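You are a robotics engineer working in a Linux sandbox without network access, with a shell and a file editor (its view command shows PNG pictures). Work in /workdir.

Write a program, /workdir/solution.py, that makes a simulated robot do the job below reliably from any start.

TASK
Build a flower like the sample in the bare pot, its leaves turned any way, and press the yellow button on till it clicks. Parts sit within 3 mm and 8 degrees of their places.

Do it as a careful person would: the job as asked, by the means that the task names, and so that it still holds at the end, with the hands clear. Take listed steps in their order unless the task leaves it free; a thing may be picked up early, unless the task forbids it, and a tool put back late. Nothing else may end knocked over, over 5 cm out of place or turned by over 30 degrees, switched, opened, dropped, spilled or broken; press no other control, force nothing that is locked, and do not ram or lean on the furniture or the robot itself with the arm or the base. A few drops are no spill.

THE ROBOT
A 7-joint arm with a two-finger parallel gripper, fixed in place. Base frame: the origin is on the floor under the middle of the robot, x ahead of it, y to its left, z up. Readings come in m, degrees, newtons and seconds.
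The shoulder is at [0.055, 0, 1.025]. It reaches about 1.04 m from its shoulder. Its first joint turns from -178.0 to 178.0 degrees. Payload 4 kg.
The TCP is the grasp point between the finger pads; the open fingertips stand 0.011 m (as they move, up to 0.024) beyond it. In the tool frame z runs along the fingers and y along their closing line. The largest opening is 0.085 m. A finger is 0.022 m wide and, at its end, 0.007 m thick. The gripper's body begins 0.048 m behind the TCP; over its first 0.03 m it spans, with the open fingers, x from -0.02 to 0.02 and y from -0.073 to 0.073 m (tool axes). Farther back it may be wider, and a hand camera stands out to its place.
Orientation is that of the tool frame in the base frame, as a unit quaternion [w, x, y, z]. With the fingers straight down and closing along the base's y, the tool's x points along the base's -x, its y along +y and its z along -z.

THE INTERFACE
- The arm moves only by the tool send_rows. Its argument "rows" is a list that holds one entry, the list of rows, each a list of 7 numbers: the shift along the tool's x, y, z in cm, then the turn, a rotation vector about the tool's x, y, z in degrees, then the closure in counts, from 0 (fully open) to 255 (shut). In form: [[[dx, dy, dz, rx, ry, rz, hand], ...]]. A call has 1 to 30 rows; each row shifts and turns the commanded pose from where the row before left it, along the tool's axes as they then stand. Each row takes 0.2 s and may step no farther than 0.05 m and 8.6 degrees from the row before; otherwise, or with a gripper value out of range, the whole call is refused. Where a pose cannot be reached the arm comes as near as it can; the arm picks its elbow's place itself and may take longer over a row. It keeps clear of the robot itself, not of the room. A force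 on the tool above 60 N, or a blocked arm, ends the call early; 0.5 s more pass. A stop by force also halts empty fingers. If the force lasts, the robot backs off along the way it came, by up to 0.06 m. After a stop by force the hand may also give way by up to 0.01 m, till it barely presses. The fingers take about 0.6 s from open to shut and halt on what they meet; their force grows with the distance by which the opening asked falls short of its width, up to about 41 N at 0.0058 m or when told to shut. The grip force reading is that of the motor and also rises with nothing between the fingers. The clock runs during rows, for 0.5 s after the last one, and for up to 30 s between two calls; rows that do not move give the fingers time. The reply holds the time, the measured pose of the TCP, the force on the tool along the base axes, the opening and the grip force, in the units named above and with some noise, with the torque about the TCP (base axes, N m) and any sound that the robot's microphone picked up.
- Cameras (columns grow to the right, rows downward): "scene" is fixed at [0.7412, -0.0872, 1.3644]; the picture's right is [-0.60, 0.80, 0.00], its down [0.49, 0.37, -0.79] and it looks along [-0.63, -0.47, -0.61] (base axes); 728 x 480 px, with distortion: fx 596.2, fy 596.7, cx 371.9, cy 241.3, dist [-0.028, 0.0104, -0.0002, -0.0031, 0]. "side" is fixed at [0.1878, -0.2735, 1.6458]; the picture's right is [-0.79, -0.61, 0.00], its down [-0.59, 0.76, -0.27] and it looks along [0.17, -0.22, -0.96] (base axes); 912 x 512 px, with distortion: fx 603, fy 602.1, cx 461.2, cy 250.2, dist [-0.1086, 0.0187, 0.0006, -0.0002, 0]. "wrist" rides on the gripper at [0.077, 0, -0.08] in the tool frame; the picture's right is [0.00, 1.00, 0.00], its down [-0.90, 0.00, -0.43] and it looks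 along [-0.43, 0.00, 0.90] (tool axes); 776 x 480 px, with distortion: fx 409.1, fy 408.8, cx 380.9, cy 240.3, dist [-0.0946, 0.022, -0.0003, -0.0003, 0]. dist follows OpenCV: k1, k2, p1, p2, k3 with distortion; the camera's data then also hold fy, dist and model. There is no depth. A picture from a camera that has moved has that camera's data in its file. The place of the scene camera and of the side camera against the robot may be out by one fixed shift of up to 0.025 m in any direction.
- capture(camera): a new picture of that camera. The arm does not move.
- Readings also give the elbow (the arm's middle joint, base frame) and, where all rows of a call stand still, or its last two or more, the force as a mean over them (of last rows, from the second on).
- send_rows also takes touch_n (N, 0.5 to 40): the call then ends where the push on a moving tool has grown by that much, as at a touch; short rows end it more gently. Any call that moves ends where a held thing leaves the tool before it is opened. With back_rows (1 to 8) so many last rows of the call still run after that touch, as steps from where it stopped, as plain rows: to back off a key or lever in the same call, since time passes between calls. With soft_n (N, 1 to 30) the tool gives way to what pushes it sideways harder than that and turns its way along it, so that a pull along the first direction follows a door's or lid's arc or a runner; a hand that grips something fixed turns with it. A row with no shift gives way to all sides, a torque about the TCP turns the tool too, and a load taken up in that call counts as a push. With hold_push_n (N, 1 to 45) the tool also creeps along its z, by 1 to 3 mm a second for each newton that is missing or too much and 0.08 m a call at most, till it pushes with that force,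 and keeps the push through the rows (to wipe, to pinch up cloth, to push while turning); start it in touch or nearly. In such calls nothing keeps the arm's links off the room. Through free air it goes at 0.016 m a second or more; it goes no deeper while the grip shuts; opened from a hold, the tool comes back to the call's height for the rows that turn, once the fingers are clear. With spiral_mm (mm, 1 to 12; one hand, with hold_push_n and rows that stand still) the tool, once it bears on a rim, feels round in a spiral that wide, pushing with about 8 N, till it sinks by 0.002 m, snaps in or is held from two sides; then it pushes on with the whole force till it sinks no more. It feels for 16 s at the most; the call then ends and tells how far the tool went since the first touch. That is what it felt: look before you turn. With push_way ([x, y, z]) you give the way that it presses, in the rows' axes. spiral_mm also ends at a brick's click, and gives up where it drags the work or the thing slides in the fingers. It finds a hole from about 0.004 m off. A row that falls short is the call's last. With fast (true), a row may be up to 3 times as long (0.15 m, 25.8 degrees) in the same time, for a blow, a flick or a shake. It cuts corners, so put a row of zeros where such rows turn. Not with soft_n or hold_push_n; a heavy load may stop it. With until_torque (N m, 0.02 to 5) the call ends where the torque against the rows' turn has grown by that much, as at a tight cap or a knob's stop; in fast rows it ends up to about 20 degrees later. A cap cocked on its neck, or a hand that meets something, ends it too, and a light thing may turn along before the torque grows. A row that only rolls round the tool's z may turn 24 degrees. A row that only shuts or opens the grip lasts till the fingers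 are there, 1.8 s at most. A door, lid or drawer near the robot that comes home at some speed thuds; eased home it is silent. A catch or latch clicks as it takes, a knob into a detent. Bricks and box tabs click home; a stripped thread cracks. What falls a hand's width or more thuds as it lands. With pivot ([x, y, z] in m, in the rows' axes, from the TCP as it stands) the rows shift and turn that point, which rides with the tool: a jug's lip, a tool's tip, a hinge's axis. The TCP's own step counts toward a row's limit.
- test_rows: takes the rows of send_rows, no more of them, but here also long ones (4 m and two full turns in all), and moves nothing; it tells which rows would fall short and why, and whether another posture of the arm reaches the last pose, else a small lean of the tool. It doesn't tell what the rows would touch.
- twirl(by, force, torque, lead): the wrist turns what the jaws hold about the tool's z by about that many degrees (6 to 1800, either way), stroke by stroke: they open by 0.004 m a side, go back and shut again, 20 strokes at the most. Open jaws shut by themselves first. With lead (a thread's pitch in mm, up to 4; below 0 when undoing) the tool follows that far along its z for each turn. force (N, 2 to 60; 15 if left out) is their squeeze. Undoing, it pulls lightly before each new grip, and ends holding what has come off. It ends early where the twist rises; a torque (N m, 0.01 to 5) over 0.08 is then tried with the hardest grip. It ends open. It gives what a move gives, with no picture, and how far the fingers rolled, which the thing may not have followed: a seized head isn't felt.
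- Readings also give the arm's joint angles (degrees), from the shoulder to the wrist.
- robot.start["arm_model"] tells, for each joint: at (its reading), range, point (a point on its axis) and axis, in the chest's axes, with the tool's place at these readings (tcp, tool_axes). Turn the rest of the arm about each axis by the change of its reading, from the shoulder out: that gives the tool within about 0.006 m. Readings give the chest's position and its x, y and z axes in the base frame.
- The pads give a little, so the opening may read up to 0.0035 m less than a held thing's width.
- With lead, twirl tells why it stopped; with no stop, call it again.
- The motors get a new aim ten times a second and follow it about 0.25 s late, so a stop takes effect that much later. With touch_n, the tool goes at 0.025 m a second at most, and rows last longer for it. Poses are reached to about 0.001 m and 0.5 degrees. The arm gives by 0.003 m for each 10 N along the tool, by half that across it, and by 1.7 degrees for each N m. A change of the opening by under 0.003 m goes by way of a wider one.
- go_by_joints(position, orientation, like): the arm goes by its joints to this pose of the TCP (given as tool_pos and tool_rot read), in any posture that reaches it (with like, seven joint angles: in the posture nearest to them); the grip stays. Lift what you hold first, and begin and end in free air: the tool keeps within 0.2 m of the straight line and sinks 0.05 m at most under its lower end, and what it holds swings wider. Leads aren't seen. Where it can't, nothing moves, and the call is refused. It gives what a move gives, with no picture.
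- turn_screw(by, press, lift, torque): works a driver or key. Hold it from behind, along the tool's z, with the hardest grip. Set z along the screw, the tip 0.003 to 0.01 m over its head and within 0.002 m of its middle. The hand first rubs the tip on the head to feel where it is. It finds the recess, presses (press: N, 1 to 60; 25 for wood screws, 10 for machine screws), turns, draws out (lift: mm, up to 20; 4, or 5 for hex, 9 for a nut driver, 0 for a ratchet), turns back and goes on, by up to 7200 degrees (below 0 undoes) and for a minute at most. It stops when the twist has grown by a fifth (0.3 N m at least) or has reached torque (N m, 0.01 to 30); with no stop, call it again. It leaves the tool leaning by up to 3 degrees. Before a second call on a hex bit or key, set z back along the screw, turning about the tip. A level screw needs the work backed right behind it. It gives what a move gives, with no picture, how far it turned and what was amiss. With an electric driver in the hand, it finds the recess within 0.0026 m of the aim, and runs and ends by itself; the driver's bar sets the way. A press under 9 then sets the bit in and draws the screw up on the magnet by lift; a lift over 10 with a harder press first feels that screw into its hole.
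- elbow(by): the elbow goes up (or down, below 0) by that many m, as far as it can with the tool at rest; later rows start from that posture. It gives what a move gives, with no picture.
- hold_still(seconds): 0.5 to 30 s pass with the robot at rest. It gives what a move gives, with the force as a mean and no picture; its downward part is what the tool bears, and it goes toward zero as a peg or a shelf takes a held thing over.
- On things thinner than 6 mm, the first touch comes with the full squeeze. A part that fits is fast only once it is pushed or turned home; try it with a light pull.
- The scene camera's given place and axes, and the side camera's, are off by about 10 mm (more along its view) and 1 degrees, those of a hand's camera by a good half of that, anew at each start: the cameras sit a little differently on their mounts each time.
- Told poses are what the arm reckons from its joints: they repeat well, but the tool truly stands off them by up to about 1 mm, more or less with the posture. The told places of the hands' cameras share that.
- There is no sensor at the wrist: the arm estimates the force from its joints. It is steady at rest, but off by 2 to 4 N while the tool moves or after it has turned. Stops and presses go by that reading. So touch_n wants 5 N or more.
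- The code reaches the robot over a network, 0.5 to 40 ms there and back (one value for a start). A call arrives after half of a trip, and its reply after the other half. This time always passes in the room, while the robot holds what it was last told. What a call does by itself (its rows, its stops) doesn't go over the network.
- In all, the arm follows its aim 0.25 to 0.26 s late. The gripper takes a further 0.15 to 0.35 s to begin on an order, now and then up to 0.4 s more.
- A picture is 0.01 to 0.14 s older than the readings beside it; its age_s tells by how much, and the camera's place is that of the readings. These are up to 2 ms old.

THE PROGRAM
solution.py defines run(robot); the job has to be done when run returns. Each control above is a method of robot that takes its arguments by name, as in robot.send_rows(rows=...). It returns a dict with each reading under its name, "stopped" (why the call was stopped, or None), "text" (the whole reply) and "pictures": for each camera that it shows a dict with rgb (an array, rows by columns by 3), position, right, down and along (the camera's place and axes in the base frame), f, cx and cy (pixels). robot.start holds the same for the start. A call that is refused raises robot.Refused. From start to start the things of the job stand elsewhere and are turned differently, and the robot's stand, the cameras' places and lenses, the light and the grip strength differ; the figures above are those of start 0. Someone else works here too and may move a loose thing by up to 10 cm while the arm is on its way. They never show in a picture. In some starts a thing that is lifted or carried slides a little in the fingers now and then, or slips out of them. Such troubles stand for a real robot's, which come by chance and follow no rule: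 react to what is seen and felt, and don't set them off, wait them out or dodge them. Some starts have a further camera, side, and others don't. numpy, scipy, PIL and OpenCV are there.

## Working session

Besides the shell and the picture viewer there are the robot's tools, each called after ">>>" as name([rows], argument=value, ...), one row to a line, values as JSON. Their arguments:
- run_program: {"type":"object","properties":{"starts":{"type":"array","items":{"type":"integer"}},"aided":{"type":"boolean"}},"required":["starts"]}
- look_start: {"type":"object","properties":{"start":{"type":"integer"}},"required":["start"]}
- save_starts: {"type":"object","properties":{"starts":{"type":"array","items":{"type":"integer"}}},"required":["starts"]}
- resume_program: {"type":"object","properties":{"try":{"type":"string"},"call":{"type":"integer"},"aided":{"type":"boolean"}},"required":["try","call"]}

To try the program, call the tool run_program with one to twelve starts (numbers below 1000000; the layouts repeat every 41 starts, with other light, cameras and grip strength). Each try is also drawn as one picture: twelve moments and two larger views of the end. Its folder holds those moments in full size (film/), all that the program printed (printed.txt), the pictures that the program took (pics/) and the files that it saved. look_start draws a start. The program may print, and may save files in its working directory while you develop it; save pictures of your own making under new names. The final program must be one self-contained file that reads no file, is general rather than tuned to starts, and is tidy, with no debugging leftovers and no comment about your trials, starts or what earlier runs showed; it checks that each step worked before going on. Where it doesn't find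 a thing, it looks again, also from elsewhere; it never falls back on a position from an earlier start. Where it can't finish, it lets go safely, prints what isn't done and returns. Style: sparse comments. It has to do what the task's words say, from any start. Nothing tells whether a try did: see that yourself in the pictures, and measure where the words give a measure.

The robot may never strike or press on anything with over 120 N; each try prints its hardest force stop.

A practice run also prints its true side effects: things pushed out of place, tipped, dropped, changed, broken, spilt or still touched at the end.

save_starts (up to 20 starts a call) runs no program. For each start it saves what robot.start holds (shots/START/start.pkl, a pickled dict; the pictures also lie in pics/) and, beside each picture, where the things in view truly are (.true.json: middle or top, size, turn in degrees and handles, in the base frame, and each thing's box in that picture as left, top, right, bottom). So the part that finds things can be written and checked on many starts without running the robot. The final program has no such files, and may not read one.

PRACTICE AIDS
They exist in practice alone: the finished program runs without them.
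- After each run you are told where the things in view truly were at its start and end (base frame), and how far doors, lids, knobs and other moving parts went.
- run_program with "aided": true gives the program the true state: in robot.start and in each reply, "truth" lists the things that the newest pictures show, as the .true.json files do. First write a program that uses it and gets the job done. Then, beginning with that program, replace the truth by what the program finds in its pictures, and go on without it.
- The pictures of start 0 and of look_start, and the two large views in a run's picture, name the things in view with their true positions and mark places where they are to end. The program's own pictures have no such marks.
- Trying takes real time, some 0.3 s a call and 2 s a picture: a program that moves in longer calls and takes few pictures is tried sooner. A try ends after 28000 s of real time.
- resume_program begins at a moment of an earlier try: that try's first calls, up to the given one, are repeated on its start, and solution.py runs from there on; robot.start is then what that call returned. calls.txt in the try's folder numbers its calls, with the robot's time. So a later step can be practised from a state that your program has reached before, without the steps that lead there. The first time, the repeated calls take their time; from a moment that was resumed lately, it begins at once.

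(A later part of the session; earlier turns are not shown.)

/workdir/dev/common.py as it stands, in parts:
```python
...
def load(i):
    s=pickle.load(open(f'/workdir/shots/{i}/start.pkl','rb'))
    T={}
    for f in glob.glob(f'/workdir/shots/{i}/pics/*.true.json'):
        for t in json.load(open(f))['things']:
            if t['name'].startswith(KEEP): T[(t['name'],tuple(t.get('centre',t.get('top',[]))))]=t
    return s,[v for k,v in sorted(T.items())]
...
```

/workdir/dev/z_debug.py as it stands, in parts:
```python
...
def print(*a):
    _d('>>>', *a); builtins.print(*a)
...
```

View /workdir/runs/039_start414/film.png

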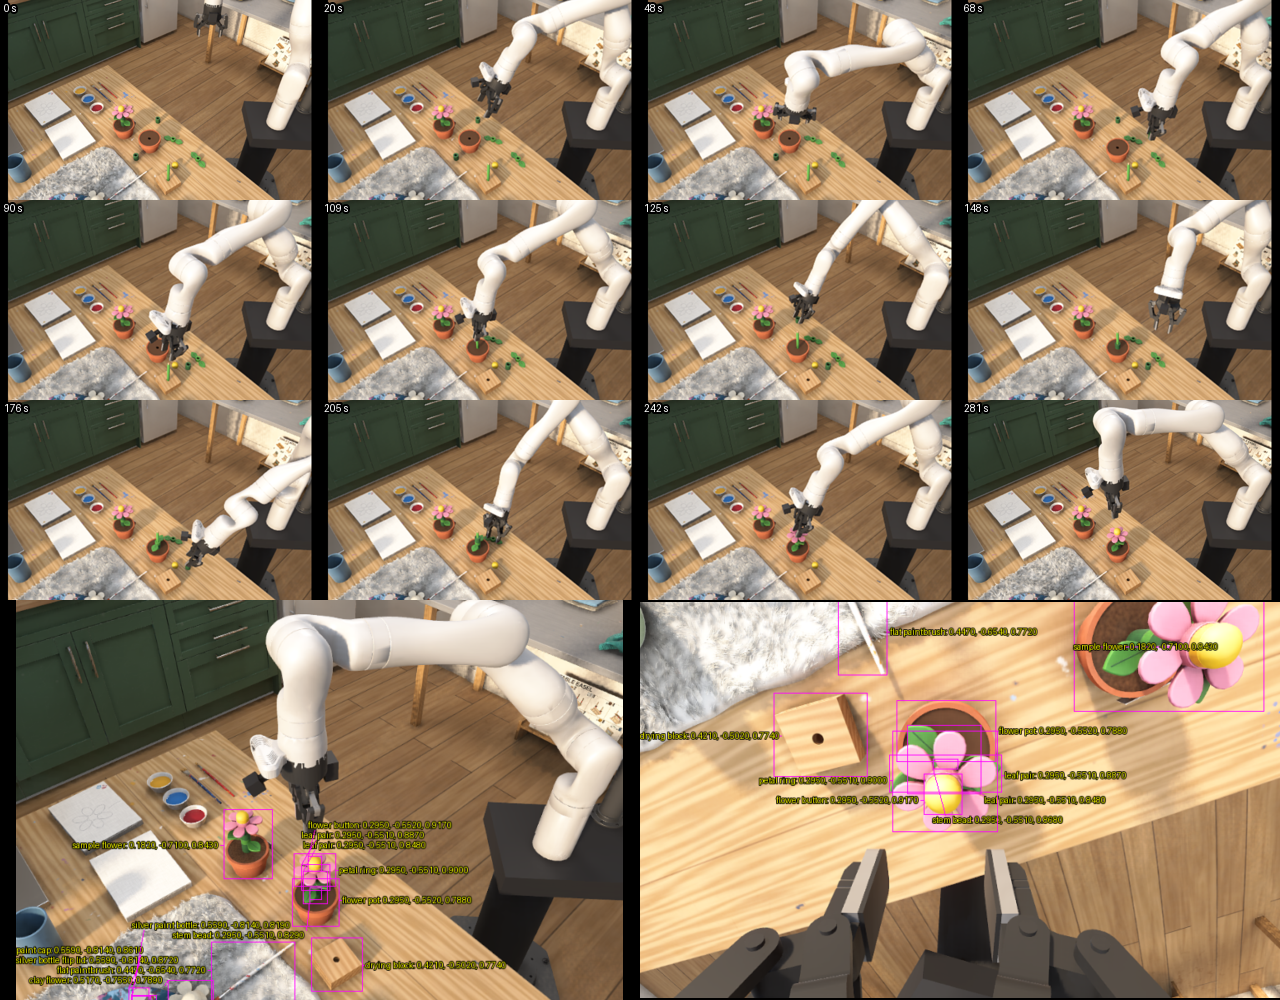

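View /workdir/runs/039_start416/film.png

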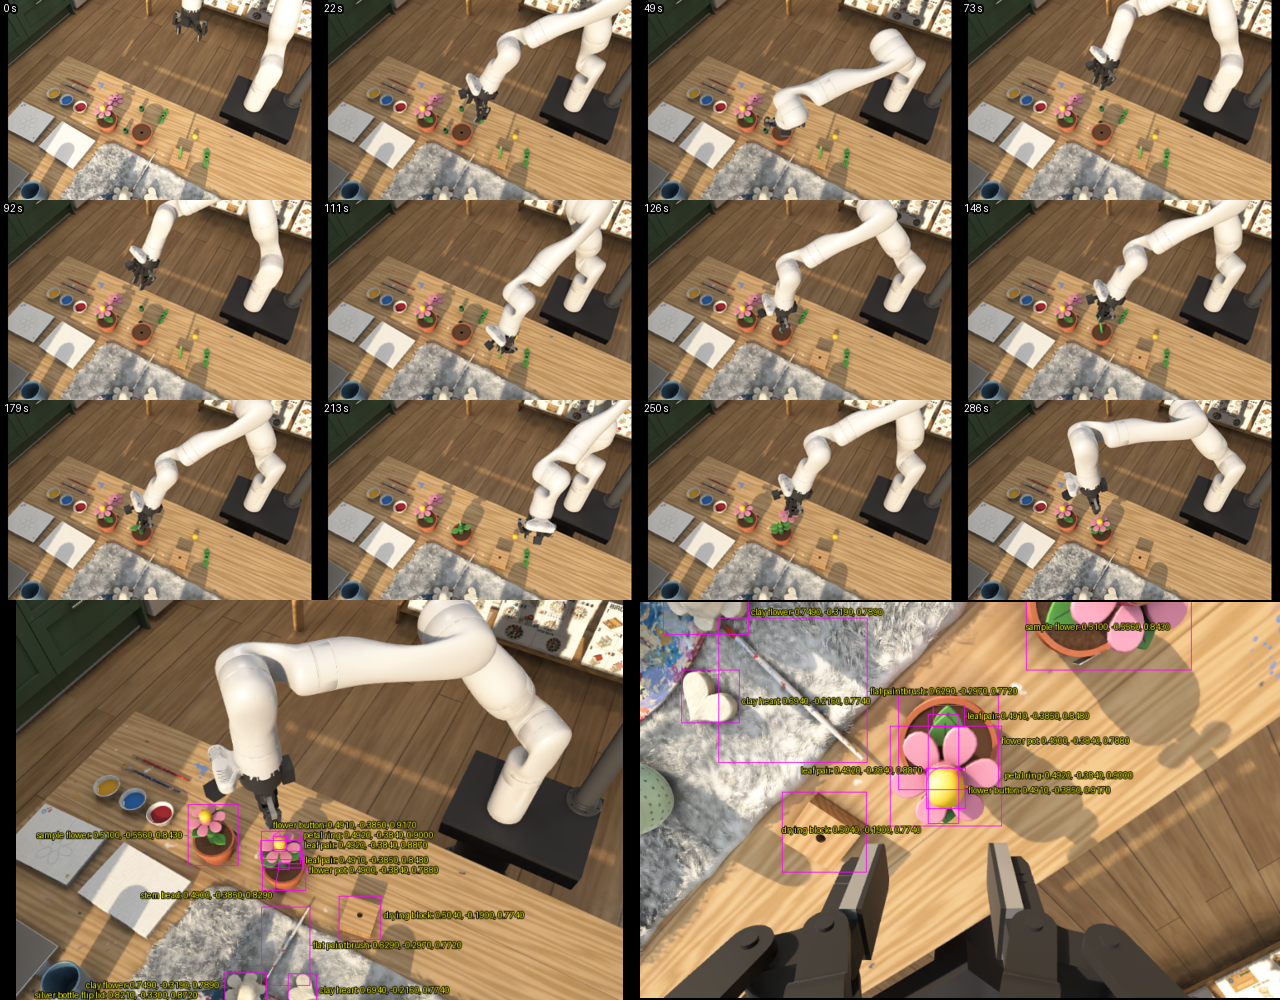

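```bash
cd /workdir; ls runs/039_start414 runs/039_start414/film; head -50 runs/039_start414/calls.txt | cut -c1-170; ls runs/039_start414/pics | head -60 | tr '\n' ' '
```

```text
runs/039_start414:
calls.txt
film
film.png
pics
printed.txt
solution.py

runs/039_start414/film:
00_0s.png
01_20s.png
02_48s.png
03_68s.png
04_90s.png
05_109s.png
06_125s.png
07_148s.png
08_176s.png
09_205s.png
10_242s.png
11_281s.png
1 0.9 s elbow
2 5.1 s send_rows
3 5.1 s capture
4 6.9 s elbow
5 8.5 s send_rows
6 8.5 s capture
7 12.3 s send_rows
8 12.3 s capture
9 14.1 s elbow
10 16.0 s send_rows
11 16.1 s capture
12 20.2 s send_rows
13 20.3 s capture
14 22.0 s send_rows
15 22.1 s capture
16 23.1 s elbow
17 24.9 s send_rows
18 24.9 s capture
19 26.8 s send_rows
20 26.9 s capture
21 31.3 s send_rows
22 31.3 s capture
23 33.4 s elbow
24 35.5 s send_rows
25 35.5 s capture
26 47.6 s elbow
27 51.3 s send_rows
28 51.4 s capture
29 56.8 s send_rows
30 56.9 s capture
31 58.5 s send_rows
32 60.0 s send_rows
33 60.0 s capture
34 62.2 s send_rows
35 63.4 s send_rows
36 64.7 s send_rows
37 66.0 s send_rows
38 67.8 s send_rows
39 69.3 s send_rows
40 71.5 s send_rows
41 72.6 s send_rows
42 73.5 s send_rows
43 74.9 s send_rows
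44 76.4 s send_rows
45 76.4 s capture
46 85.1 s send_rows
47 85.1 s capture
48 88.4 s send_rows
49 88.4 s capture
50 90.3 s send_rows
000_scene.json 000_scene.png 000_side.json 000_side.png 000_wrist.json 000_wrist.png 004_wrist.json 004_wrist.png 007_wrist.json 007_wrist.png 010_wrist.json 010_wrist.png 013_wrist.json 013_wrist.png 016_wrist.json 016_wrist.png 018_wrist.json 018_wrist.png 021_wrist.json 021_wrist.png 024_wrist.json 024_wrist.png 026_wrist.json 026_wrist.png 030_wrist.json 030_wrist.png 034_wrist.json 034_wrist.png 037_wrist.json 037_wrist.png 040_wrist.json 040_wrist.png 055_wrist.json 055_wrist.png 058_wrist.json 058_wrist.png 060_wrist.json 060_wrist.png 064_wrist.json 064_wrist.png 071_wrist.json 071_wrist.png 074_wrist.json 074_wrist.png 077_wrist.json 077_wrist.png 084_wrist.json 084_wrist.png 087_wrist.json 087_wrist.png 090_wrist.json 090_wrist.png 097_wrist.json 097_wrist.png 100_wrist.json 100_wrist.png 103_wrist.json 103_wrist.png 110_wrist.json 110_wrist.png 
```

```bash
cd /workdir; python3 - <<'E'
import cv2, json, numpy as np
d='runs/039_start414/'
ims=[]
for n in ['030','034','037','040','055']:
    im=cv2.imread(d+f'pics/{n}_wrist.png'); j=json.load(open(d+f'pics/{n}_wrist.json'))
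    print(n, np.round(j['position'],3))
    cv2.putText(im,n,(10,30),0,1,(255,255,255),2); ims.append(cv2.resize(im,(582,360)))
ims.append(cv2.resize(cv2.imread(d+'film/03_68s.png'),(582,360)))
cv2.imwrite('view/414.png',np.vstack([np.hstack(ims[i:i+2]) for i in (0,2,4)]))
E
cat runs/039_start414/printed.txt; grep -h -v "^The flower" runs/039_start*/printed.txt
```

```text
030 [ 0.258 -0.55   1.093]
034 [ 0.239 -0.519  1.158]
037 [ 0.366 -0.678  1.061]
040 [ 0.364 -0.678  0.922]
055 [ 0.33  -0.401  1.157]
The flower is built and the button clicked.
```

View /workdir/view/414.png

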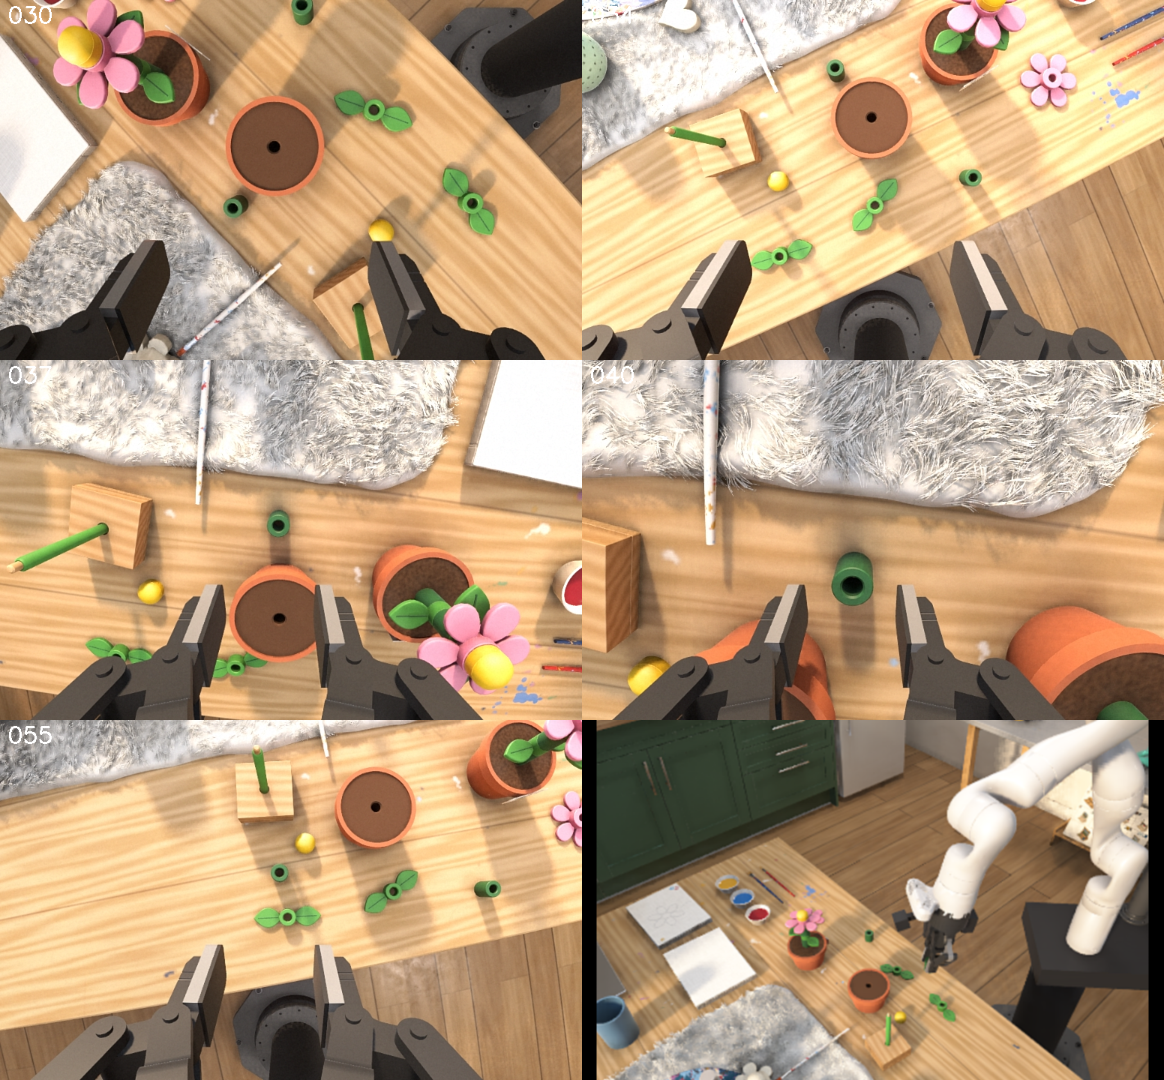

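>>> run_program(starts=[165,313,323])

```text
start 165: the program ran to its end; ended at 247 s after 187 calls; force stops 0; side effects: none; picture: runs/040_start165/film.png
truly, at the start (base frame, m): flower pot middle [0.546, 0.445, 0.788], turned -3.0 degrees; flower stem middle [0.357, 0.515, 0.833], turned 12.0 degrees; stem bead middle [0.413, 0.322, 0.773], turned 13.0 degrees; leaf pair middle [0.41, 0.4, 0.766], turned -74.0 degrees; stem bead middle [0.519, 0.524, 0.773], turned 36.0 degrees; leaf pair middle [0.323, 0.35, 0.766], turned -125.0 degrees; petal ring middle [0.792, 0.31, 0.766], turned 86.0 degrees; flower button middle [0.557, 0.309, 0.769], turned 129.0 degrees
truly, at the end (base frame, m): flower pot middle [0.546, 0.445, 0.788], turned -3.0 degrees; flower stem middle [0.545, 0.445, 0.851], turned -6.0 degrees; stem bead middle [0.545, 0.444, 0.829], turned -32.0 degrees; leaf pair middle [0.545, 0.444, 0.848], turned -137.0 degrees; stem bead middle [0.545, 0.445, 0.868], turned 107.0 degrees; leaf pair middle [0.546, 0.445, 0.887], turned -138.0 degrees; petal ring middle [0.545, 0.445, 0.9], turned 107.0 degrees; flower button middle [0.545, 0.445, 0.917], turned 119.0 degrees; sample flower middle [0.669, 0.412, 0.843], turned -18.0 degrees; drying block middle [0.356, 0.515, 0.774], turned 12.0 degrees; flat paintbrush middle [0.447, 0.628, 0.772], turned 90.0 degrees; clay heart middle [0.366, 0.694, 0.774], turned -90.0 degrees; clay flower middle [0.469, 0.749, 0.789], turned -90.0 degrees; silver bottle flip lid middle [0.48, 0.821, 0.872], turned to -0.0 degrees (shut 0.0, open 150.0); paint cap middle [0.48, 0.821, 0.861], turned -90.0 degrees; red paint dish middle [0.88, 0.5, 0.773], turned -90.0 degrees
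truly, parts that move: right table drawer slides from 0 (shut) to 330 (open) mm: 0 at the start, 0 to 0 on the way, 0 at the end; silver bottle flip lid turns from 0 (shut) to 150 (open) degrees: -0 at the start, -0 to -0 on the way, -0 at the end; raw sienna bottle flip lid turns from 0 (shut) to 150 (open) degrees: 0 at the start, 0 to 0 on the way, 0 at the end
The flower is built and the button clicked.

start 313: the program ran to its end; ended at 237 s after 187 calls; force stops 0; side effects: none; picture: runs/040_start313/film.png
truly, at the start (base frame, m): flower pot middle [0.729, 0.141, 0.788], turned 33.0 degrees; flower stem middle [0.526, 0.194, 0.833], turned -16.0 degrees; stem bead middle [0.767, -0.031, 0.773], turned -131.0 degrees; leaf pair middle [0.397, 0.264, 0.766], turned 79.0 degrees; stem bead middle [0.658, -0.029, 0.773], turned -105.0 degrees; leaf pair middle [0.433, 0.131, 0.766], turned -66.0 degrees; petal ring middle [0.756, -0.15, 0.766], turned -105.0 degrees; flower button middle [0.518, 0.062, 0.769], turned -128.0 degrees; drying block middle [0.526, 0.194, 0.774], turned -16.0 degrees
truly, at the end (base frame, m): flower pot middle [0.729, 0.141, 0.788], turned 33.0 degrees; flower stem middle [0.729, 0.141, 0.851], turned -27.0 degrees; stem bead middle [0.73, 0.141, 0.868], turned -124.0 degrees; leaf pair middle [0.729, 0.141, 0.848], turned 12.0 degrees; stem bead middle [0.729, 0.141, 0.829], turned -127.0 degrees; leaf pair middle [0.729, 0.141, 0.887], turned -113.0 degrees; petal ring middle [0.73, 0.141, 0.9], turned -81.0 degrees; flower button middle [0.729, 0.141, 0.917], turned -164.0 degrees; sample flower middle [0.824, 0.041, 0.843], turned -77.0 degrees; flat paintbrush middle [0.725, 0.306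, 0.772], turned 45.0 degrees; drying block middle [0.526, 0.194, 0.774], turned -16.0 degrees; silver bottle flip lid middle [0.884, 0.418, 0.872], turned to -0.0 degrees (shut 0.0, open 150.0); clay flower middle [0.826, 0.375, 0.789], turned -135.0 degrees; paint cap middle [0.885, 0.418, 0.861], turned -135.0 degrees; clay heart middle [0.714, 0.409, 0.774], turned -135.0 degrees; silver paint bottle middle [0.885, 0.418, 0.819], turned -135.0 degrees
truly, parts that move: silver bottle flip lid turns from 0 (shut) to 150 (open) degrees: -0 at the start, -0 to -0 on the way, -0 at the end
The flower is built and the button clicked.

start 323: the program ran to its end; ended at 263 s after 195 calls; force stops 0; side effects: none; picture: runs/040_start323/film.png
truly, at the start (base frame, m): flower pot middle [0.73, 0.099, 0.788], turned -36.0 degrees; flower stem middle [0.588, 0.221, 0.833], turned -51.0 degrees; stem bead middle [0.527, 0.061, 0.773], turned 106.0 degrees; leaf pair middle [0.436, 0.135, 0.766], turned -57.0 degrees; stem bead middle [0.649, 0.004, 0.773], turned 116.0 degrees; leaf pair middle [0.552, 0.146, 0.766], turned 122.0 degrees; petal ring middle [0.748, -0.105, 0.766], turned 79.0 degrees; flower button middle [0.661, 0.159, 0.769], turned -3.0 degrees; drying block middle [0.588, 0.221, 0.774], turned -51.0 degrees; sample flower middle [0.844, -0.002, 0.843], turned -47.0 degrees
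truly, at the end (base frame, m): flower pot middle [0.73, 0.099, 0.788], turned -36.0 degrees; flower stem middle [0.73, 0.099, 0.851], turned -63.0 degrees; stem bead middle [0.73, 0.098, 0.868], turned 81.0 degrees; leaf pair middle [0.73, 0.098, 0.848], turned 6.0 degrees; stem bead middle [0.73, 0.099, 0.829], turned 89.0 degrees; leaf pair middle [0.73, 0.098, 0.887], turned 63.0 degrees; petal ring middle [0.731, 0.099, 0.9], turned 94.0 degrees; flower button middle [0.73, 0.099, 0.917], turned 40.0 degrees; sample flower middle [0.844, -0.002, 0.843], turned -47.0 degrees; drying block middle [0.588, 0.221, 0.774], turned -51.0 degrees; flat paintbrush middle [0.76, 0.27, 0.772], turned 45.0 degrees; clay heart middle [0.749, 0.373, 0.774], turned -135.0 degrees; clay flower middle [0.861, 0.34, 0.789], turned -135.0 degrees; silver bottle flip lid middle [0.92, 0.382, 0.872], turned to -0.0 degrees (shut 0.0, open 150.0); paint cap middle [0.92, 0.382, 0.861], turned -135.0 degrees; silver paint bottle middle [0.92, 0.382, 0.819], turned -135.0 degrees
truly, parts that move: silver bottle flip lid turns from 0 (shut) to 150 (open) degrees: -0 at the start, -0 to -0 on the way, -0 at the end
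The flower is built and the button clicked.
```

>>> run_program(starts=[5012,5013,5014,5015,5016,5017,5018,5019,5020,5021,5022,5023])

```text
start 5012: the program ran to its end; ended at 285 s after 209 calls; force stops 0; side effects: none; picture: runs/041_start5012/film.png
truly, at the start (base frame, m): flower pot middle [0.316, -0.276, 0.788], turned 179.0 degrees; flower stem middle [0.419, -0.327, 0.833], turned -82.0 degrees; stem bead middle [0.492, -0.346, 0.773], turned 5.0 degrees; leaf pair middle [0.328, -0.495, 0.766], turned -102.0 degrees; stem bead middle [0.317, -0.616, 0.773], turned 110.0 degrees; leaf pair middle [0.402, -0.219, 0.766], turned 86.0 degrees; petal ring middle [0.342, -0.737, 0.766], turned 163.0 degrees; flower button middle [0.417, -0.48, 0.769], turned -84.0 degrees; drying block middle [0.419, -0.327, 0.774], turned -82.0 degrees; sample flower middle [0.476, -0.656, 0.843], turned -113.0 degrees; flat paintbrush middle [0.629, -0.397, 0.772], turned 0.0 degrees
truly, at the end (base frame, m): flower pot middle [0.316, -0.276, 0.788], turned 179.0 degrees; flower stem middle [0.316, -0.275, 0.851], turned -107.0 degrees; stem bead middle [0.316, -0.275, 0.868], turned -49.0 degrees; leaf pair middle [0.317, -0.275, 0.848], turned -38.0 degrees; stem bead middle [0.316, -0.276, 0.829], turned 137.0 degrees; leaf pair middle [0.316, -0.275, 0.887], turned 153.0 degrees; petal ring middle [0.316, -0.276, 0.9], turned -154.0 degrees; flower button middle [0.316, -0.275, 0.917], turned -77.0 degrees; drying block middle [0.419, -0.327, 0.774], turned -82.0 degrees; flat paintbrush middle [0.629, -0.397, 0.772], turned 0.0 degrees
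truly, parts that move: right table drawer slides from 0 (shut) to 330 (open) mm: 0 at the start, 0 to 0 on the way, 0 at the end
The flower is built and the button clicked.

start 5013: the program ran to its end; ended at 298 s after 216 calls; force stops 0; side effects: none; picture: runs/041_start5013/film.png
truly, at the start (base frame, m): flower pot middle [0.634, -0.129, 0.788], turned -149.0 degrees; flower stem middle [0.522, 0.177, 0.833], turned -15.0 degrees; stem bead middle [0.385, 0.24, 0.773], turned 15.0 degrees; leaf pair middle [0.382, 0.33, 0.766], turned -30.0 degrees; stem bead middle [0.375, 0.136, 0.773], turned 72.0 degrees; leaf pair middle [0.453, 0.053, 0.766], turned 111.0 degrees; petal ring middle [0.559, -0.014, 0.766], turned 21.0 degrees; flower button middle [0.684, -0.045, 0.769], turned -171.0 degrees; drying block middle [0.522, 0.177, 0.774], turned -15.0 degrees; sample flower middle [0.71, 0.086, 0.843], turned -70.0 degrees; flat paintbrush middle [0.654, 0.306, 0.772], turned 45.0 degrees; right table drawer middle [0.65, 0.099, 0.653], slid to 0.0 (shut 0.0, open 0.33)
truly, at the end (base frame, m): flower pot middle [0.634, -0.129, 0.788], turned -149.0 degrees; flower stem middle [0.634, -0.128, 0.851], turned -48.0 degrees; stem bead middle [0.634, -0.129, 0.829], turned -77.0 degrees; leaf pair middle [0.635, -0.127, 0.887], turned -11.0 degrees; stem bead middle [0.634, -0.129, 0.868], turned -17.0 degrees; leaf pair middle [0.634, -0.129, 0.848], turned 171.0 degrees; petal ring middle [0.634, -0.128, 0.9], turned 53.0 degrees; flower button middle [0.634, -0.128, 0.917], turned 150.0 degrees; sample flower middle [0.71, 0.086, 0.843], turned -70.0 degrees; red paint dish middle [0.87, -0.092, 0.773], turned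 -135.0 degrees; fine paintbrush middle [0.858, -0.249, 0.764], turned -44.0 degrees; wide paintbrush middle [0.886, -0.221, 0.764], turned -44.0 degrees; blue paint dish middle [0.93, -0.152, 0.773], turned -135.0 degrees; drying block middle [0.522, 0.177, 0.774], turned -15.0 degrees; yellow paint dish middle [0.99, -0.212, 0.773], turned -135.0 degrees
truly, parts that move: right table drawer slides from 0 (shut) to 330 (open) mm: 0 at the start, 0 to 0 on the way, 0 at the end; silver bottle flip lid turns from 0 (shut) to 150 (open) degrees: -0 at the start, -0 to -0 on the way, -0 at the end
The flower is built and the button clicked.

start 5014: the program ran to its end; ended at 273 s after 191 calls; force stops 0; side effects: none; picture: runs/041_start5014/film.png
truly, at the start (base frame, m): flower pot middle [0.638, 0.013, 0.788], turned 69.0 degrees; flower stem middle [0.548, 0.198, 0.833], turned -61.0 degrees; stem bead middle [0.483, -0.008, 0.773], turned 115.0 degrees; leaf pair middle [0.544, 0.071, 0.766], turned -121.0 degrees; stem bead middle [0.523, -0.042, 0.773], turned -154.0 degrees; leaf pair middle [0.448, 0.102, 0.766], turned -146.0 degrees; petal ring middle [0.749, -0.171, 0.766], turned 95.0 degrees; flower button middle [0.631, -0.119, 0.769], turned -17.0 degrees; drying block middle [0.548, 0.198, 0.774], turned -61.0 degrees
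truly, at the end (base frame, m): flower pot middle [0.638, 0.013, 0.788], turned 69.0 degrees; flower stem middle [0.638, 0.014, 0.851], turned -82.0 degrees; stem bead middle [0.638, 0.014, 0.868], turned 69.0 degrees; leaf pair middle [0.638, 0.013, 0.887], turned -68.0 degrees; stem bead middle [0.638, 0.014, 0.829], turned -104.0 degrees; leaf pair middle [0.638, 0.014, 0.848], turned -179.0 degrees; petal ring middle [0.639, 0.014, 0.9], turned 110.0 degrees; flower button middle [0.638, 0.014, 0.917], turned -33.0 degrees; sample flower middle [0.801, -0.009, 0.843], turned -41.0 degrees; drying block middle [0.548, 0.198, 0.774], turned -61.0 degrees; flat paintbrush middle [0.725, 0.235, 0.772], turned 45.0 degrees; clay heart middle [0.714, 0.338, 0.774], turned -135.0 degrees; clay flower middle [0.826, 0.305, 0.789], turned -135.0 degrees; red paint dish middle [0.94, -0.163, 0.773], turned -135.0 degrees; silver bottle flip lid middle [0.884, 0.347, 0.872], turned to -0.0 degrees (shut 0.0, open 150.0); paint cap middle [0.885, 0.347, 0.861], turned -135.0 degrees
truly, parts that move: right table drawer slides from 0 (shut) to 330 (open) mm: 0 at the start, 0 to 0 on the way, 0 at the end; silver bottle flip lid turns from 0 (shut) to 150 (open) degrees: -0 at the start, -0 to -0 on the way, -0 at the end
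The flower is built and the button clicked.

start 5015: the program ran to its end; ended at 284 s after 208 calls; force stops 0; side effects: none; picture: runs/041_start5015/film.png
truly, at the start (base frame, m): flower pot middle [0.39, -0.094, 0.788], turned -71.0 degrees; flower stem middle [0.427, -0.225, 0.833], turned -87.0 degrees; stem bead middle [0.391, -0.413, 0.773], turned -8.0 degrees; leaf pair middle [0.351, -0.334, 0.766], turned 65.0 degrees; stem bead middle [0.338, -0.659, 0.773], turned -49.0 degrees; leaf pair middle [0.32, -0.225, 0.766], turned -110.0 degrees; petal ring middle [0.323, -0.497, 0.766], turned 83.0 degrees; flower button middle [0.235, -0.51, 0.769], turned 152.0 degrees; sample flower middle [0.46, -0.55, 0.843], turned -70.0 degrees; drying block middle [0.427, -0.225, 0.774], turned -87.0 degrees
truly, at the end (base frame, m): flower pot middle [0.39, -0.094, 0.788], turned -71.0 degrees; flower stem middle [0.39, -0.093, 0.851], turned -71.0 degrees; stem bead middle [0.39, -0.093, 0.868], turned 22.0 degrees; leaf pair middle [0.39, -0.094, 0.848], turned 165.0 degrees; stem bead middle [0.39, -0.094, 0.829], turned 44.0 degrees; leaf pair middle [0.39, -0.093, 0.887], turned -147.0 degrees; petal ring middle [0.391, -0.093, 0.9], turned 109.0 degrees; flower button middle [0.39, -0.093, 0.917], turned 178.0 degrees; drying block middle [0.427, -0.225, 0.774], turned -87.0 degrees; water pot middle [0.643, -0.066, 0.8], turned -180.0 degrees; flat paintbrush middle [0.579, -0.297, 0.772], turned 0.0 degrees; clay heart middle [0.644, -0.216, 0.774], turned 180.0 degrees; grape middle [0.704, 0.033, 0.799], turned -180.0 degrees; grape middle [0.717, 0.017, 0.807], turned -180.0 degrees; grape middle [0.691, 0.041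, 0.785], turned -180.0 degrees; tea biscuit middle [0.681, 0.073, 0.79], turned 177.0 degrees
truly, parts that move: silver bottle flip lid turns from 0 (shut) to 150 (open) degrees: -0 at the start, -0 to -0 on the way, -0 at the end
The flower is built and the button clicked.

start 5016: the program ran to its end; ended at 273 s after 193 calls; force stops 0; side effects: none; picture: runs/041_start5016/film.png
truly, at the start (base frame, m): flower pot middle [0.533, 0.089, 0.788], turned 158.0 degrees; flower stem middle [0.499, 0.293, 0.833], turned -39.0 degrees; stem bead middle [0.524, -0.057, 0.773], turned 112.0 degrees; leaf pair middle [0.453, 0.195, 0.766], turned 46.0 degrees; stem bead middle [0.667, 0.123, 0.773], turned 134.0 degrees; leaf pair middle [0.363, 0.293, 0.766], turned 79.0 degrees; petal ring middle [0.661, -0.05, 0.766], turned -22.0 degrees; flower button middle [0.747, -0.129, 0.769], turned -147.0 degrees; drying block middle [0.499, 0.293, 0.774], turned -39.0 degrees; flat paintbrush middle [0.654, 0.306, 0.772], turned 45.0 degrees; sample flower middle [0.731, 0.062, 0.843], turned -35.0 degrees; clay heart middle [0.643, 0.409, 0.774], turned -135.0 degrees; water pot middle [0.537, 0.514, 0.8], turned -135.0 degrees
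truly, at the end (base frame, m): flower pot middle [0.533, 0.089, 0.788], turned 158.0 degrees; flower stem middle [0.533, 0.089, 0.851], turned -63.0 degrees; stem bead middle [0.533, 0.089, 0.829], turned 85.0 degrees; leaf pair middle [0.534, 0.088, 0.887], turned -26.0 degrees; stem bead middle [0.533, 0.089, 0.868], turned -156.0 degrees; leaf pair middle [0.533, 0.089, 0.848], turned 13.0 degrees; petal ring middle [0.534, 0.089, 0.9], turned -6.0 degrees; flower button middle [0.534, 0.089, 0.917], turned -134.0 degrees; sample flower middle [0.731, 0.062, 0.843], turned -35.0 degrees; drying block middle [0.499, 0.293, 0.774], turned -39.0 degrees; flat paintbrush middle [0.654, 0.306, 0.772], turned 45.0 degrees; clay heart middle [0.643, 0.409, 0.774], turned -135.0 degrees; clay flower middle [0.755, 0.375, 0.789], turned -135.0 degrees
truly, parts that move: silver bottle flip lid turns from 0 (shut) to 150 (open) degrees: -0 at the start, -0 to -0 on the way, -0 at the end; raw sienna bottle flip lid turns from 0 (shut) to 150 (open) degrees: 0 at the start, 0 to 0 on the way, 0 at the end
The flower is built and the button clicked.

start 5017: the program ran to its end; ended at 266 s after 186 calls; force stops 0; side effects: none; picture: runs/041_start5017/film.png
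truly, at the start (base frame, m): flower pot middle [0.519, -0.481, 0.788], turned 101.0 degrees; flower stem middle [0.495, -0.292, 0.833], turned -83.0 degrees; stem bead middle [0.318, -0.549, 0.773], turned -72.0 degrees; leaf pair middle [0.397, -0.448, 0.766], turned -87.0 degrees; stem bead middle [0.29, -0.646, 0.773], turned -149.0 degrees; leaf pair middle [0.336, -0.307, 0.766], turned -47.0 degrees; petal ring middle [0.39, -0.677, 0.766], turned -74.0 degrees; flower button middle [0.398, -0.574, 0.769], turned 105.0 degrees
truly, at the end (base frame, m): flower pot middle [0.519, -0.481, 0.788], turned 101.0 degrees; flower stem middle [0.519, -0.48, 0.851], turned -97.0 degrees; stem bead middle [0.519, -0.481, 0.868], turned -91.0 degrees; leaf pair middle [0.519, -0.481, 0.848], turned -47.0 degrees; stem bead middle [0.519, -0.481, 0.829], turned -109.0 degrees; leaf pair middle [0.52, -0.481, 0.887], turned -46.0 degrees; petal ring middle [0.519, -0.48, 0.9], turned -54.0 degrees; flower button middle [0.519, -0.481, 0.917], turned 128.0 degrees; sample flower middle [0.513, -0.615, 0.843], turned -104.0 degrees; flat paintbrush middle [0.628, -0.397, 0.772], turned 0.0 degrees; drying block middle [0.495, -0.292, 0.774], turned -83.0 degrees; silver bottle flip lid middle [0.82, -0.43, 0.872], turned to -0.0 degrees (shut 0.0, open 150.0); clay flower middle [0.749, -0.419, 0.789], turned 180.0 degrees; paint cap middle [0.821, -0.431, 0.861], turned 180.0 degrees; clay heart middle [0.694, -0.316, 0.774], turned 180.0 degrees; silver paint bottle middle [0.821, -0.431, 0.819], turned 180.0 degrees
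truly, parts that move: silver bottle flip lid turns from 0 (shut) to 150 (open) degrees: -0 at the start, -0 to -0 on the way, -0 at the end; right table drawer slides from 0 (shut) to 330 (open) mm: 0 at the start, 0 to 0 on the way, 0 at the end
The flower is built and the button clicked.

start 5018: the program ran to its end; ended at 277 s after 192 calls; force stops 0; side effects: none; picture: runs/041_start5018/film.png
truly, at the start (base frame, m): flower pot middle [0.395, 0.443, 0.788], turned 34.0 degrees; flower stem middle [0.225, 0.457, 0.833], turned 3.0 degrees; stem bead middle [0.538, 0.432, 0.773], turned -34.0 degrees; leaf pair middle [0.159, 0.318, 0.766], turned -13.0 degrees; stem bead middle [0.301, 0.427, 0.773], turned 169.0 degrees; leaf pair middle [0.291, 0.327, 0.766], turned 101.0 degrees; petal ring middle [0.662, 0.391, 0.766], turned -179.0 degrees; flower button middle [0.514, 0.296, 0.769], turned -178.0 degrees; sample flower middle [0.543, 0.516, 0.843], turned -5.0 degrees; drying block middle [0.225, 0.457, 0.774], turned 3.0 degrees
truly, at the end (base frame, m): flower pot middle [0.395, 0.443, 0.788], turned 34.0 degrees; flower stem middle [0.395, 0.443, 0.851], turned -13.0 degrees; stem bead middle [0.396, 0.443, 0.829], turned -104.0 degrees; leaf pair middle [0.396, 0.443, 0.887], turned 52.0 degrees; stem bead middle [0.396, 0.443, 0.868], turned -128.0 degrees; leaf pair middle [0.396, 0.443, 0.848], turned 52.0 degrees; petal ring middle [0.395, 0.443, 0.9], turned -160.0 degrees; flower button middle [0.395, 0.443, 0.917], turned 161.0 degrees; sample flower middle [0.543, 0.516, 0.843], turned -5.0 degrees; drying block middle [0.225, 0.457, 0.774], turned 3.0 degrees; flat paintbrush middle [0.347,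 0.628, 0.772], turned 90.0 degrees; clay heart middle [0.266, 0.694, 0.774], turned -90.0 degrees; clay flower middle [0.369, 0.749, 0.789], turned -90.0 degrees; silver bottle flip lid middle [0.38, 0.821, 0.872], turned to -0.0 degrees (shut 0.0, open 150.0); paint cap middle [0.38, 0.821, 0.861], turned -90.0 degrees; silver paint bottle middle [0.38, 0.821, 0.819], turned -90.0 degrees
truly, parts that move: silver bottle flip lid turns from 0 (shut) to 150 (open) degrees: -0 at the start, -0 to -0 on the way, -0 at the end
The flower is built and the button clicked.

start 5019: the program ran to its end; ended at 265 s after 189 calls; force stops 0; side effects: none; picture: runs/041_start5019/film.png
truly, at the start (base frame, m): flower pot middle [0.469, -0.377, 0.788], turned 9.0 degrees; flower stem middle [0.456, -0.207, 0.833], turned -98.0 degrees; stem bead middle [0.265, -0.202, 0.773], turned -96.0 degrees; leaf pair middle [0.334, -0.174, 0.766], turned -111.0 degrees; stem bead middle [0.301, -0.312, 0.773], turned -150.0 degrees; leaf pair middle [0.299, -0.073, 0.766], turned -15.0 degrees; petal ring middle [0.325, -0.582, 0.766], turned 102.0 degrees; flower button middle [0.408, -0.284, 0.769], turned 100.0 degrees; sample flower middle [0.326, -0.444, 0.843], turned -93.0 degrees
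truly, at the end (base frame, m): flower pot middle [0.469, -0.377, 0.788], turned 9.0 degrees; flower stem middle [0.469, -0.377, 0.851], turned -105.0 degrees; stem bead middle [0.469, -0.376, 0.868], turned -8.0 degrees; leaf pair middle [0.469, -0.376, 0.848], turned -42.0 degrees; stem bead middle [0.469, -0.376, 0.829], turned 167.0 degrees; leaf pair middle [0.469, -0.377, 0.887], turned -42.0 degrees; petal ring middle [0.469, -0.377, 0.9], turned 55.0 degrees; flower button middle [0.469, -0.377, 0.917], turned 166.0 degrees; sample flower middle [0.326, -0.444, 0.843], turned -93.0 degrees; flat paintbrush middle [0.579, -0.297, 0.772], turned 0.0 degrees; drying block middle [0.456, -0.207, 0.774], turned -98.0 degrees; silver bottle flip lid middle [0.771, -0.33, 0.872], turned to -0.0 degrees (shut 0.0, open 150.0); paint cap middle [0.771, -0.33, 0.861], turned 180.0 degrees; clay flower middle [0.699, -0.319, 0.789], turned -180.0 degrees; clay heart middle [0.644, -0.216, 0.774], turned 180.0 degrees; silver paint bottle middle [0.771, -0.33, 0.819], turned 180.0 degrees
truly, parts that move: silver bottle flip lid turns from 0 (shut) to 150 (open) degrees: -0 at the start, -0 to -0 on the way, -0 at the end; right table drawer slides from 0 (shut) to 330 (open) mm: 0 at the start, 0 to 0 on the way, 0 at the end
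The flower is built and the button clicked.

start 5020: the program ran to its end; ended at 257 s after 185 calls; force stops 0; side effects: none; picture: runs/041_start5020/film.png
truly, at the start (base frame, m): flower pot middle [0.643, 0.149, 0.788], turned -53.0 degrees; flower stem middle [0.55, 0.256, 0.833], turned -41.0 degrees; stem bead middle [0.513, 0.174, 0.773], turned -52.0 degrees; leaf pair middle [0.405, 0.303, 0.766], turned -133.0 degrees; stem bead middle [0.787, -0.128, 0.773], turned -10.0 degrees; leaf pair middle [0.554, 0.102, 0.766], turned -48.0 degrees; petal ring middle [0.675, -0.072, 0.766], turned -67.0 degrees; flower button middle [0.592, 0.007, 0.769], turned -161.0 degrees; drying block middle [0.55, 0.256, 0.774], turned -41.0 degrees; water pot middle [0.607, 0.514, 0.8], turned -135.0 degrees; flat paintbrush middle [0.725, 0.306, 0.772], turned 45.0 degrees; clay heart middle [0.714, 0.409, 0.774], turned -135.0 degrees; grape middle [0.58, 0.628, 0.799], turned -135.0 degrees; grape middle [0.601, 0.625, 0.807], turned -135.0 degrees; grape middle [0.565, 0.624, 0.785], turned -135.0 degrees; tea biscuit middle [0.536, 0.639, 0.79], turned -138.0 degrees
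truly, at the end (base frame, m): flower pot middle [0.643, 0.149, 0.788], turned -53.0 degrees; flower stem middle [0.643, 0.148, 0.851], turned -55.0 degrees; stem bead middle [0.643, 0.149, 0.868], turned -96.0 degrees; leaf pair middle [0.643, 0.149, 0.848], turned -167.0 degrees; stem bead middle [0.643, 0.149, 0.829], turned 19.0 degrees; leaf pair middle [0.643, 0.149, 0.887], turned -87.0 degrees; petal ring middle [0.643, 0.149, 0.9], turned -48.0 degrees; flower button middle [0.643, 0.149, 0.917], turned -177.0 degrees; sample flower middle [0.813, 0.04, 0.843], turned -50.0 degrees; drying block middle [0.55, 0.256, 0.774], turned -41.0 degrees; flat paintbrush middle [0.725, 0.306, 0.772], turned 45.0 degrees; clay heart middle [0.714, 0.409, 0.774], turned -135.0 degrees; clay flower middle [0.826, 0.375, 0.789], turned -135.0 degrees; silver bottle flip lid middle [0.884, 0.418, 0.872], turned to -0.0 degrees (shut 0.0, open 150.0); paint cap middle [0.885, 0.418, 0.861], turned -135.0 degrees; silver paint bottle middle [0.885, 0.418, 0.819], turned -135.0 degrees
truly, parts that move: silver bottle flip lid turns from 0 (shut) to 150 (open) degrees: -0 at the start, -0 to -0 on the way, -0 at the end
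The flower is built and the button clicked.

start 5021: the program ran to its end; ended at 283 s after 205 calls; force stops 0; side effects: none; picture: runs/041_start5021/film.png
truly, at the start (base frame, m): flower pot middle [0.454, -0.431, 0.788], turned -107.0 degrees; flower stem middle [0.499, -0.322, 0.833], turned -94.0 degrees; stem bead middle [0.4, -0.297, 0.773], turned 97.0 degrees; leaf pair middle [0.321, -0.272, 0.766], turned -134.0 degrees; stem bead middle [0.292, -0.64, 0.773], turned 102.0 degrees; leaf pair middle [0.378, -0.588, 0.766], turned 52.0 degrees; petal ring middle [0.465, -0.725, 0.766], turned -8.0 degrees; flower button middle [0.318, -0.482, 0.769], turned 114.0 degrees; water pot middle [0.693, -0.166, 0.8], turned 180.0 degrees; tea biscuit middle [0.724, -0.012, 0.792], turned 177.0 degrees; tea biscuit middle [0.731, -0.028, 0.79], turned 177.0 degrees; grape middle [0.775, -0.058, 0.822], turned 180.0 degrees; grape middle [0.754, -0.067, 0.799], turned 180.0 degrees; grape middle [0.741, -0.059, 0.785], turned 180.0 degrees; grape middle [0.764, -0.051, 0.806], turned 180.0 degrees; grape middle [0.767, -0.084, 0.807], turned 180.0 degrees
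truly, at the end (base frame, m): flower pot middle [0.454, -0.431, 0.788], turned -107.0 degrees; flower stem middle [0.454, -0.431, 0.851], turned -105.0 degrees; stem bead middle [0.455, -0.431, 0.868], turned 54.0 degrees; leaf pair middle [0.454, -0.431, 0.848], turned 133.0 degrees; stem bead middle [0.455, -0.431, 0.829], turned 94.0 degrees; leaf pair middle [0.454, -0.431, 0.887], turned 65.0 degrees; petal ring middle [0.454, -0.431, 0.9], turned -15.0 degrees; flower button middle [0.455, -0.431, 0.917], turned 99.0 degrees; sample flower middle [0.502, -0.609, 0.843], turned -99.0 degrees; drying block middle [0.499, -0.322, 0.774], turned -94.0 degrees; flat paintbrush middle [0.628, -0.397, 0.772], turned 0.0 degrees; clay heart middle [0.694, -0.316, 0.774], turned 180.0 degrees; clay flower middle [0.749, -0.419, 0.789], turned 180.0 degrees; silver bottle flip lid middle [0.82, -0.43, 0.872], turned to -0.0 degrees (shut 0.0, open 150.0); paint cap middle [0.821, -0.431, 0.861], turned 180.0 degrees; silver paint bottle middle [0.821, -0.431, 0.819], turned 180.0 degrees
truly, parts that move: silver bottle flip lid turns from 0 (shut) to 150 (open) degrees: -0 at the start, -0 to -0 on the way, -0 at the end; raw sienna bottle flip lid turns from 0 (shut) to 150 (open) degrees: 0 at the start, 0 to 0 on the way, 0 at the end
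The flower is built and the button clicked.

start 5022: the program ran to its end; ended at 280 s after 193 calls; force stops 0; side effects: none; picture: runs/041_start5022/film.png
truly, at the start (base frame, m): flower pot middle [0.452, -0.365, 0.788], turned 85.0 degrees; flower stem middle [0.442, -0.162, 0.833], turned -70.0 degrees; stem bead middle [0.36, -0.383, 0.773], turned 37.0 degrees; leaf pair middle [0.284, -0.528, 0.766], turned -145.0 degrees; stem bead middle [0.366, -0.311, 0.773], turned 115.0 degrees; leaf pair middle [0.265, -0.162, 0.766], turned -72.0 degrees; petal ring middle [0.239, -0.288, 0.766], turned -45.0 degrees; flower button middle [0.279, -0.44, 0.769], turned -35.0 degrees; drying block middle [0.442, -0.162, 0.774], turned -70.0 degrees; sample flower middle [0.467, -0.5, 0.843], turned -100.0 degrees; flat paintbrush middle [0.578, -0.247, 0.772], turned 0.0 degrees; clay heart middle [0.644, -0.166, 0.774], turned 180.0 degrees
truly, at the end (base frame, m): flower pot middle [0.452, -0.365, 0.788], turned 85.0 degrees; flower stem middle [0.452, -0.365, 0.851], turned -91.0 degrees; stem bead middle [0.452, -0.364, 0.868], turned -6.0 degrees; leaf pair middle [0.452, -0.364, 0.848], turned -42.0 degrees; stem bead middle [0.452, -0.365, 0.829], turned 71.0 degrees; leaf pair middle [0.453, -0.365, 0.887], turned -43.0 degrees; petal ring middle [0.452, -0.365, 0.9], turned 40.0 degrees; flower button middle [0.452, -0.365, 0.917], turned -58.0 degrees; sample flower middle [0.467, -0.5, 0.843], turned -100.0 degrees; flat paintbrush middle [0.578, -0.247, 0.772], turned 0.0 degrees; drying block middle [0.442, -0.162, 0.774], turned -70.0 degrees; silver bottle flip lid middle [0.771, -0.28, 0.872], turned to -0.0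 degrees (shut 0.0, open 150.0); clay flower middle [0.699, -0.269, 0.789], turned 180.0 degrees; clay heart middle [0.644, -0.166, 0.774], turned 180.0 degrees; silver paint bottle middle [0.771, -0.281, 0.819], turned 180.0 degrees; blank canvas middle [0.63, -0.61, 0.768], turned -92.0 degrees
truly, parts that move: silver bottle flip lid turns from 0 (shut) to 150 (open) degrees: -0 at the start, -0 to -0 on the way, -0 at the end; raw sienna bottle flip lid turns from 0 (shut) to 150 (open) degrees: 0 at the start, 0 to 0 on the way, 0 at the end
The flower is built and the button clicked.

start 5023: the program ran to its end; ended at 293 s after 200 calls; force stops 0; side effects: none; picture: runs/041_start5023/film.png
truly, at the start (base frame, m): flower pot middle [0.585, 0.089, 0.788], turned -49.0 degrees; flower stem middle [0.505, 0.214, 0.833], turned -61.0 degrees; stem bead middle [0.48, 0.055, 0.773], turned -46.0 degrees; leaf pair middle [0.419, 0.143, 0.766], turned -105.0 degrees; stem bead middle [0.686, -0.065, 0.773], turned -155.0 degrees; leaf pair middle [0.539, -0.042, 0.766], turned -49.0 degrees; petal ring middle [0.747, -0.121, 0.766], turned 40.0 degrees; flower button middle [0.631, 0.022, 0.769], turned -54.0 degrees; drying block middle [0.505, 0.214, 0.774], turned -61.0 degrees; water pot middle [0.572, 0.479, 0.8], turned -135.0 degrees; clay heart middle [0.679, 0.373, 0.774], turned -135.0 degrees; flat paintbrush middle [0.689, 0.27, 0.772], turned 45.0 degrees; grape middle [0.566, 0.59, 0.807], turned -135.0 degrees; grape middle [0.545, 0.592, 0.799], turned -135.0 degrees; grape middle [0.553, 0.613, 0.822], turned -135.0 degrees; grape middle [0.53, 0.589, 0.785], turned -135.0 degrees
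truly, at the end (base frame, m): flower pot middle [0.585, 0.089, 0.788], turned -49.0 degrees; flower stem middle [0.585, 0.088, 0.851], turned -79.0 degrees; stem bead middle [0.585, 0.089, 0.829], turned -108.0 degrees; leaf pair middle [0.585, 0.089, 0.848], turned -170.0 degrees; stem bead middle [0.585, 0.089, 0.868], turned -163.0 degrees; leaf pair middle [0.585, 0.089, 0.887], turned 10.0 degrees; petal ring middle [0.585, 0.089, 0.9], turned 60.0 degrees; flower button middle [0.585, 0.089, 0.917], turned -117.0 degrees; sample flower middle [0.762, 0.023, 0.843], turned -51.0 degrees; drying block middle [0.505, 0.214, 0.774], turned -61.0 degrees; flat paintbrush middle [0.689, 0.27, 0.772], turned 45.0 degrees; clay heart middle [0.679, 0.373, 0.774], turned -135.0 degrees; clay flower middle [0.791, 0.34, 0.789], turned -135.0 degrees; silver bottle flip lid middle [0.849, 0.382, 0.872], turned to -0.0 degrees (shut 0.0, open 150.0); paint cap middle [0.849, 0.382, 0.861], turned -135.0 degrees; silver paint bottle middle [0.849, 0.382, 0.819], turned -135.0 degrees
truly, parts that move: silver bottle flip lid turns from 0 (shut) to 150 (open) degrees: -0 at the start, -0 to -0 on the way, -0 at the end
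Trying again: the fingers did not close on the leaves.
The flower is built and the button clicked.
```

```bash
cd /workdir; python3 - <<'E'
import cv2, json, glob, numpy as np
d='runs/041_start5023/'
for f in sorted(glob.glob(d+'pics/*_wrist.json')):
    j=json.load(open(f)); p=np.array(j['position'])
    if p[2]<0.97: print(f[-14:-11], np.round(p,3))
E
cmp solution.py dev/final_039.py && cmp solution.py runs/041_start5023/solution.py && echo same; grep -n "#" solution.py | cut -c1-150
```

```text
069 [0.509 0.088 0.933]
096 [0.435 0.204 0.91 ]
111 [0.424 0.15  0.91 ]
136 [ 0.714 -0.056  0.937]
161 [ 0.591 -0.098  0.899]
185 [ 0.789 -0.126  0.92 ]
210 [0.632 0.024 0.934]
same
13:# The arm and the hand (m).
158:        # In free air the readings slowly pull the reckoned command back to the truth.
672:    # The rim is lighter than the soil, which tells its inner edge from its outer one.
776:        # A held part shows right up to the pads, but the stem is too dark there to judge its width.
858:        # A partly hidden rim tells less than the bare hole did, so only a clear change is believed.
891:# The outlines of the hand and the flowers are generous; this much of them is given up when nothing else fits.
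894:# Ways to look at a spot: the hand's twist, and its lean outward and to the left (degrees).
896:# Where the pot is to lie from the camera (tool axes, m) in each view that measures the camera's mount.
900:# For each kind: how high above its foot the fingertips end, and the hand's favoured pitch.
```

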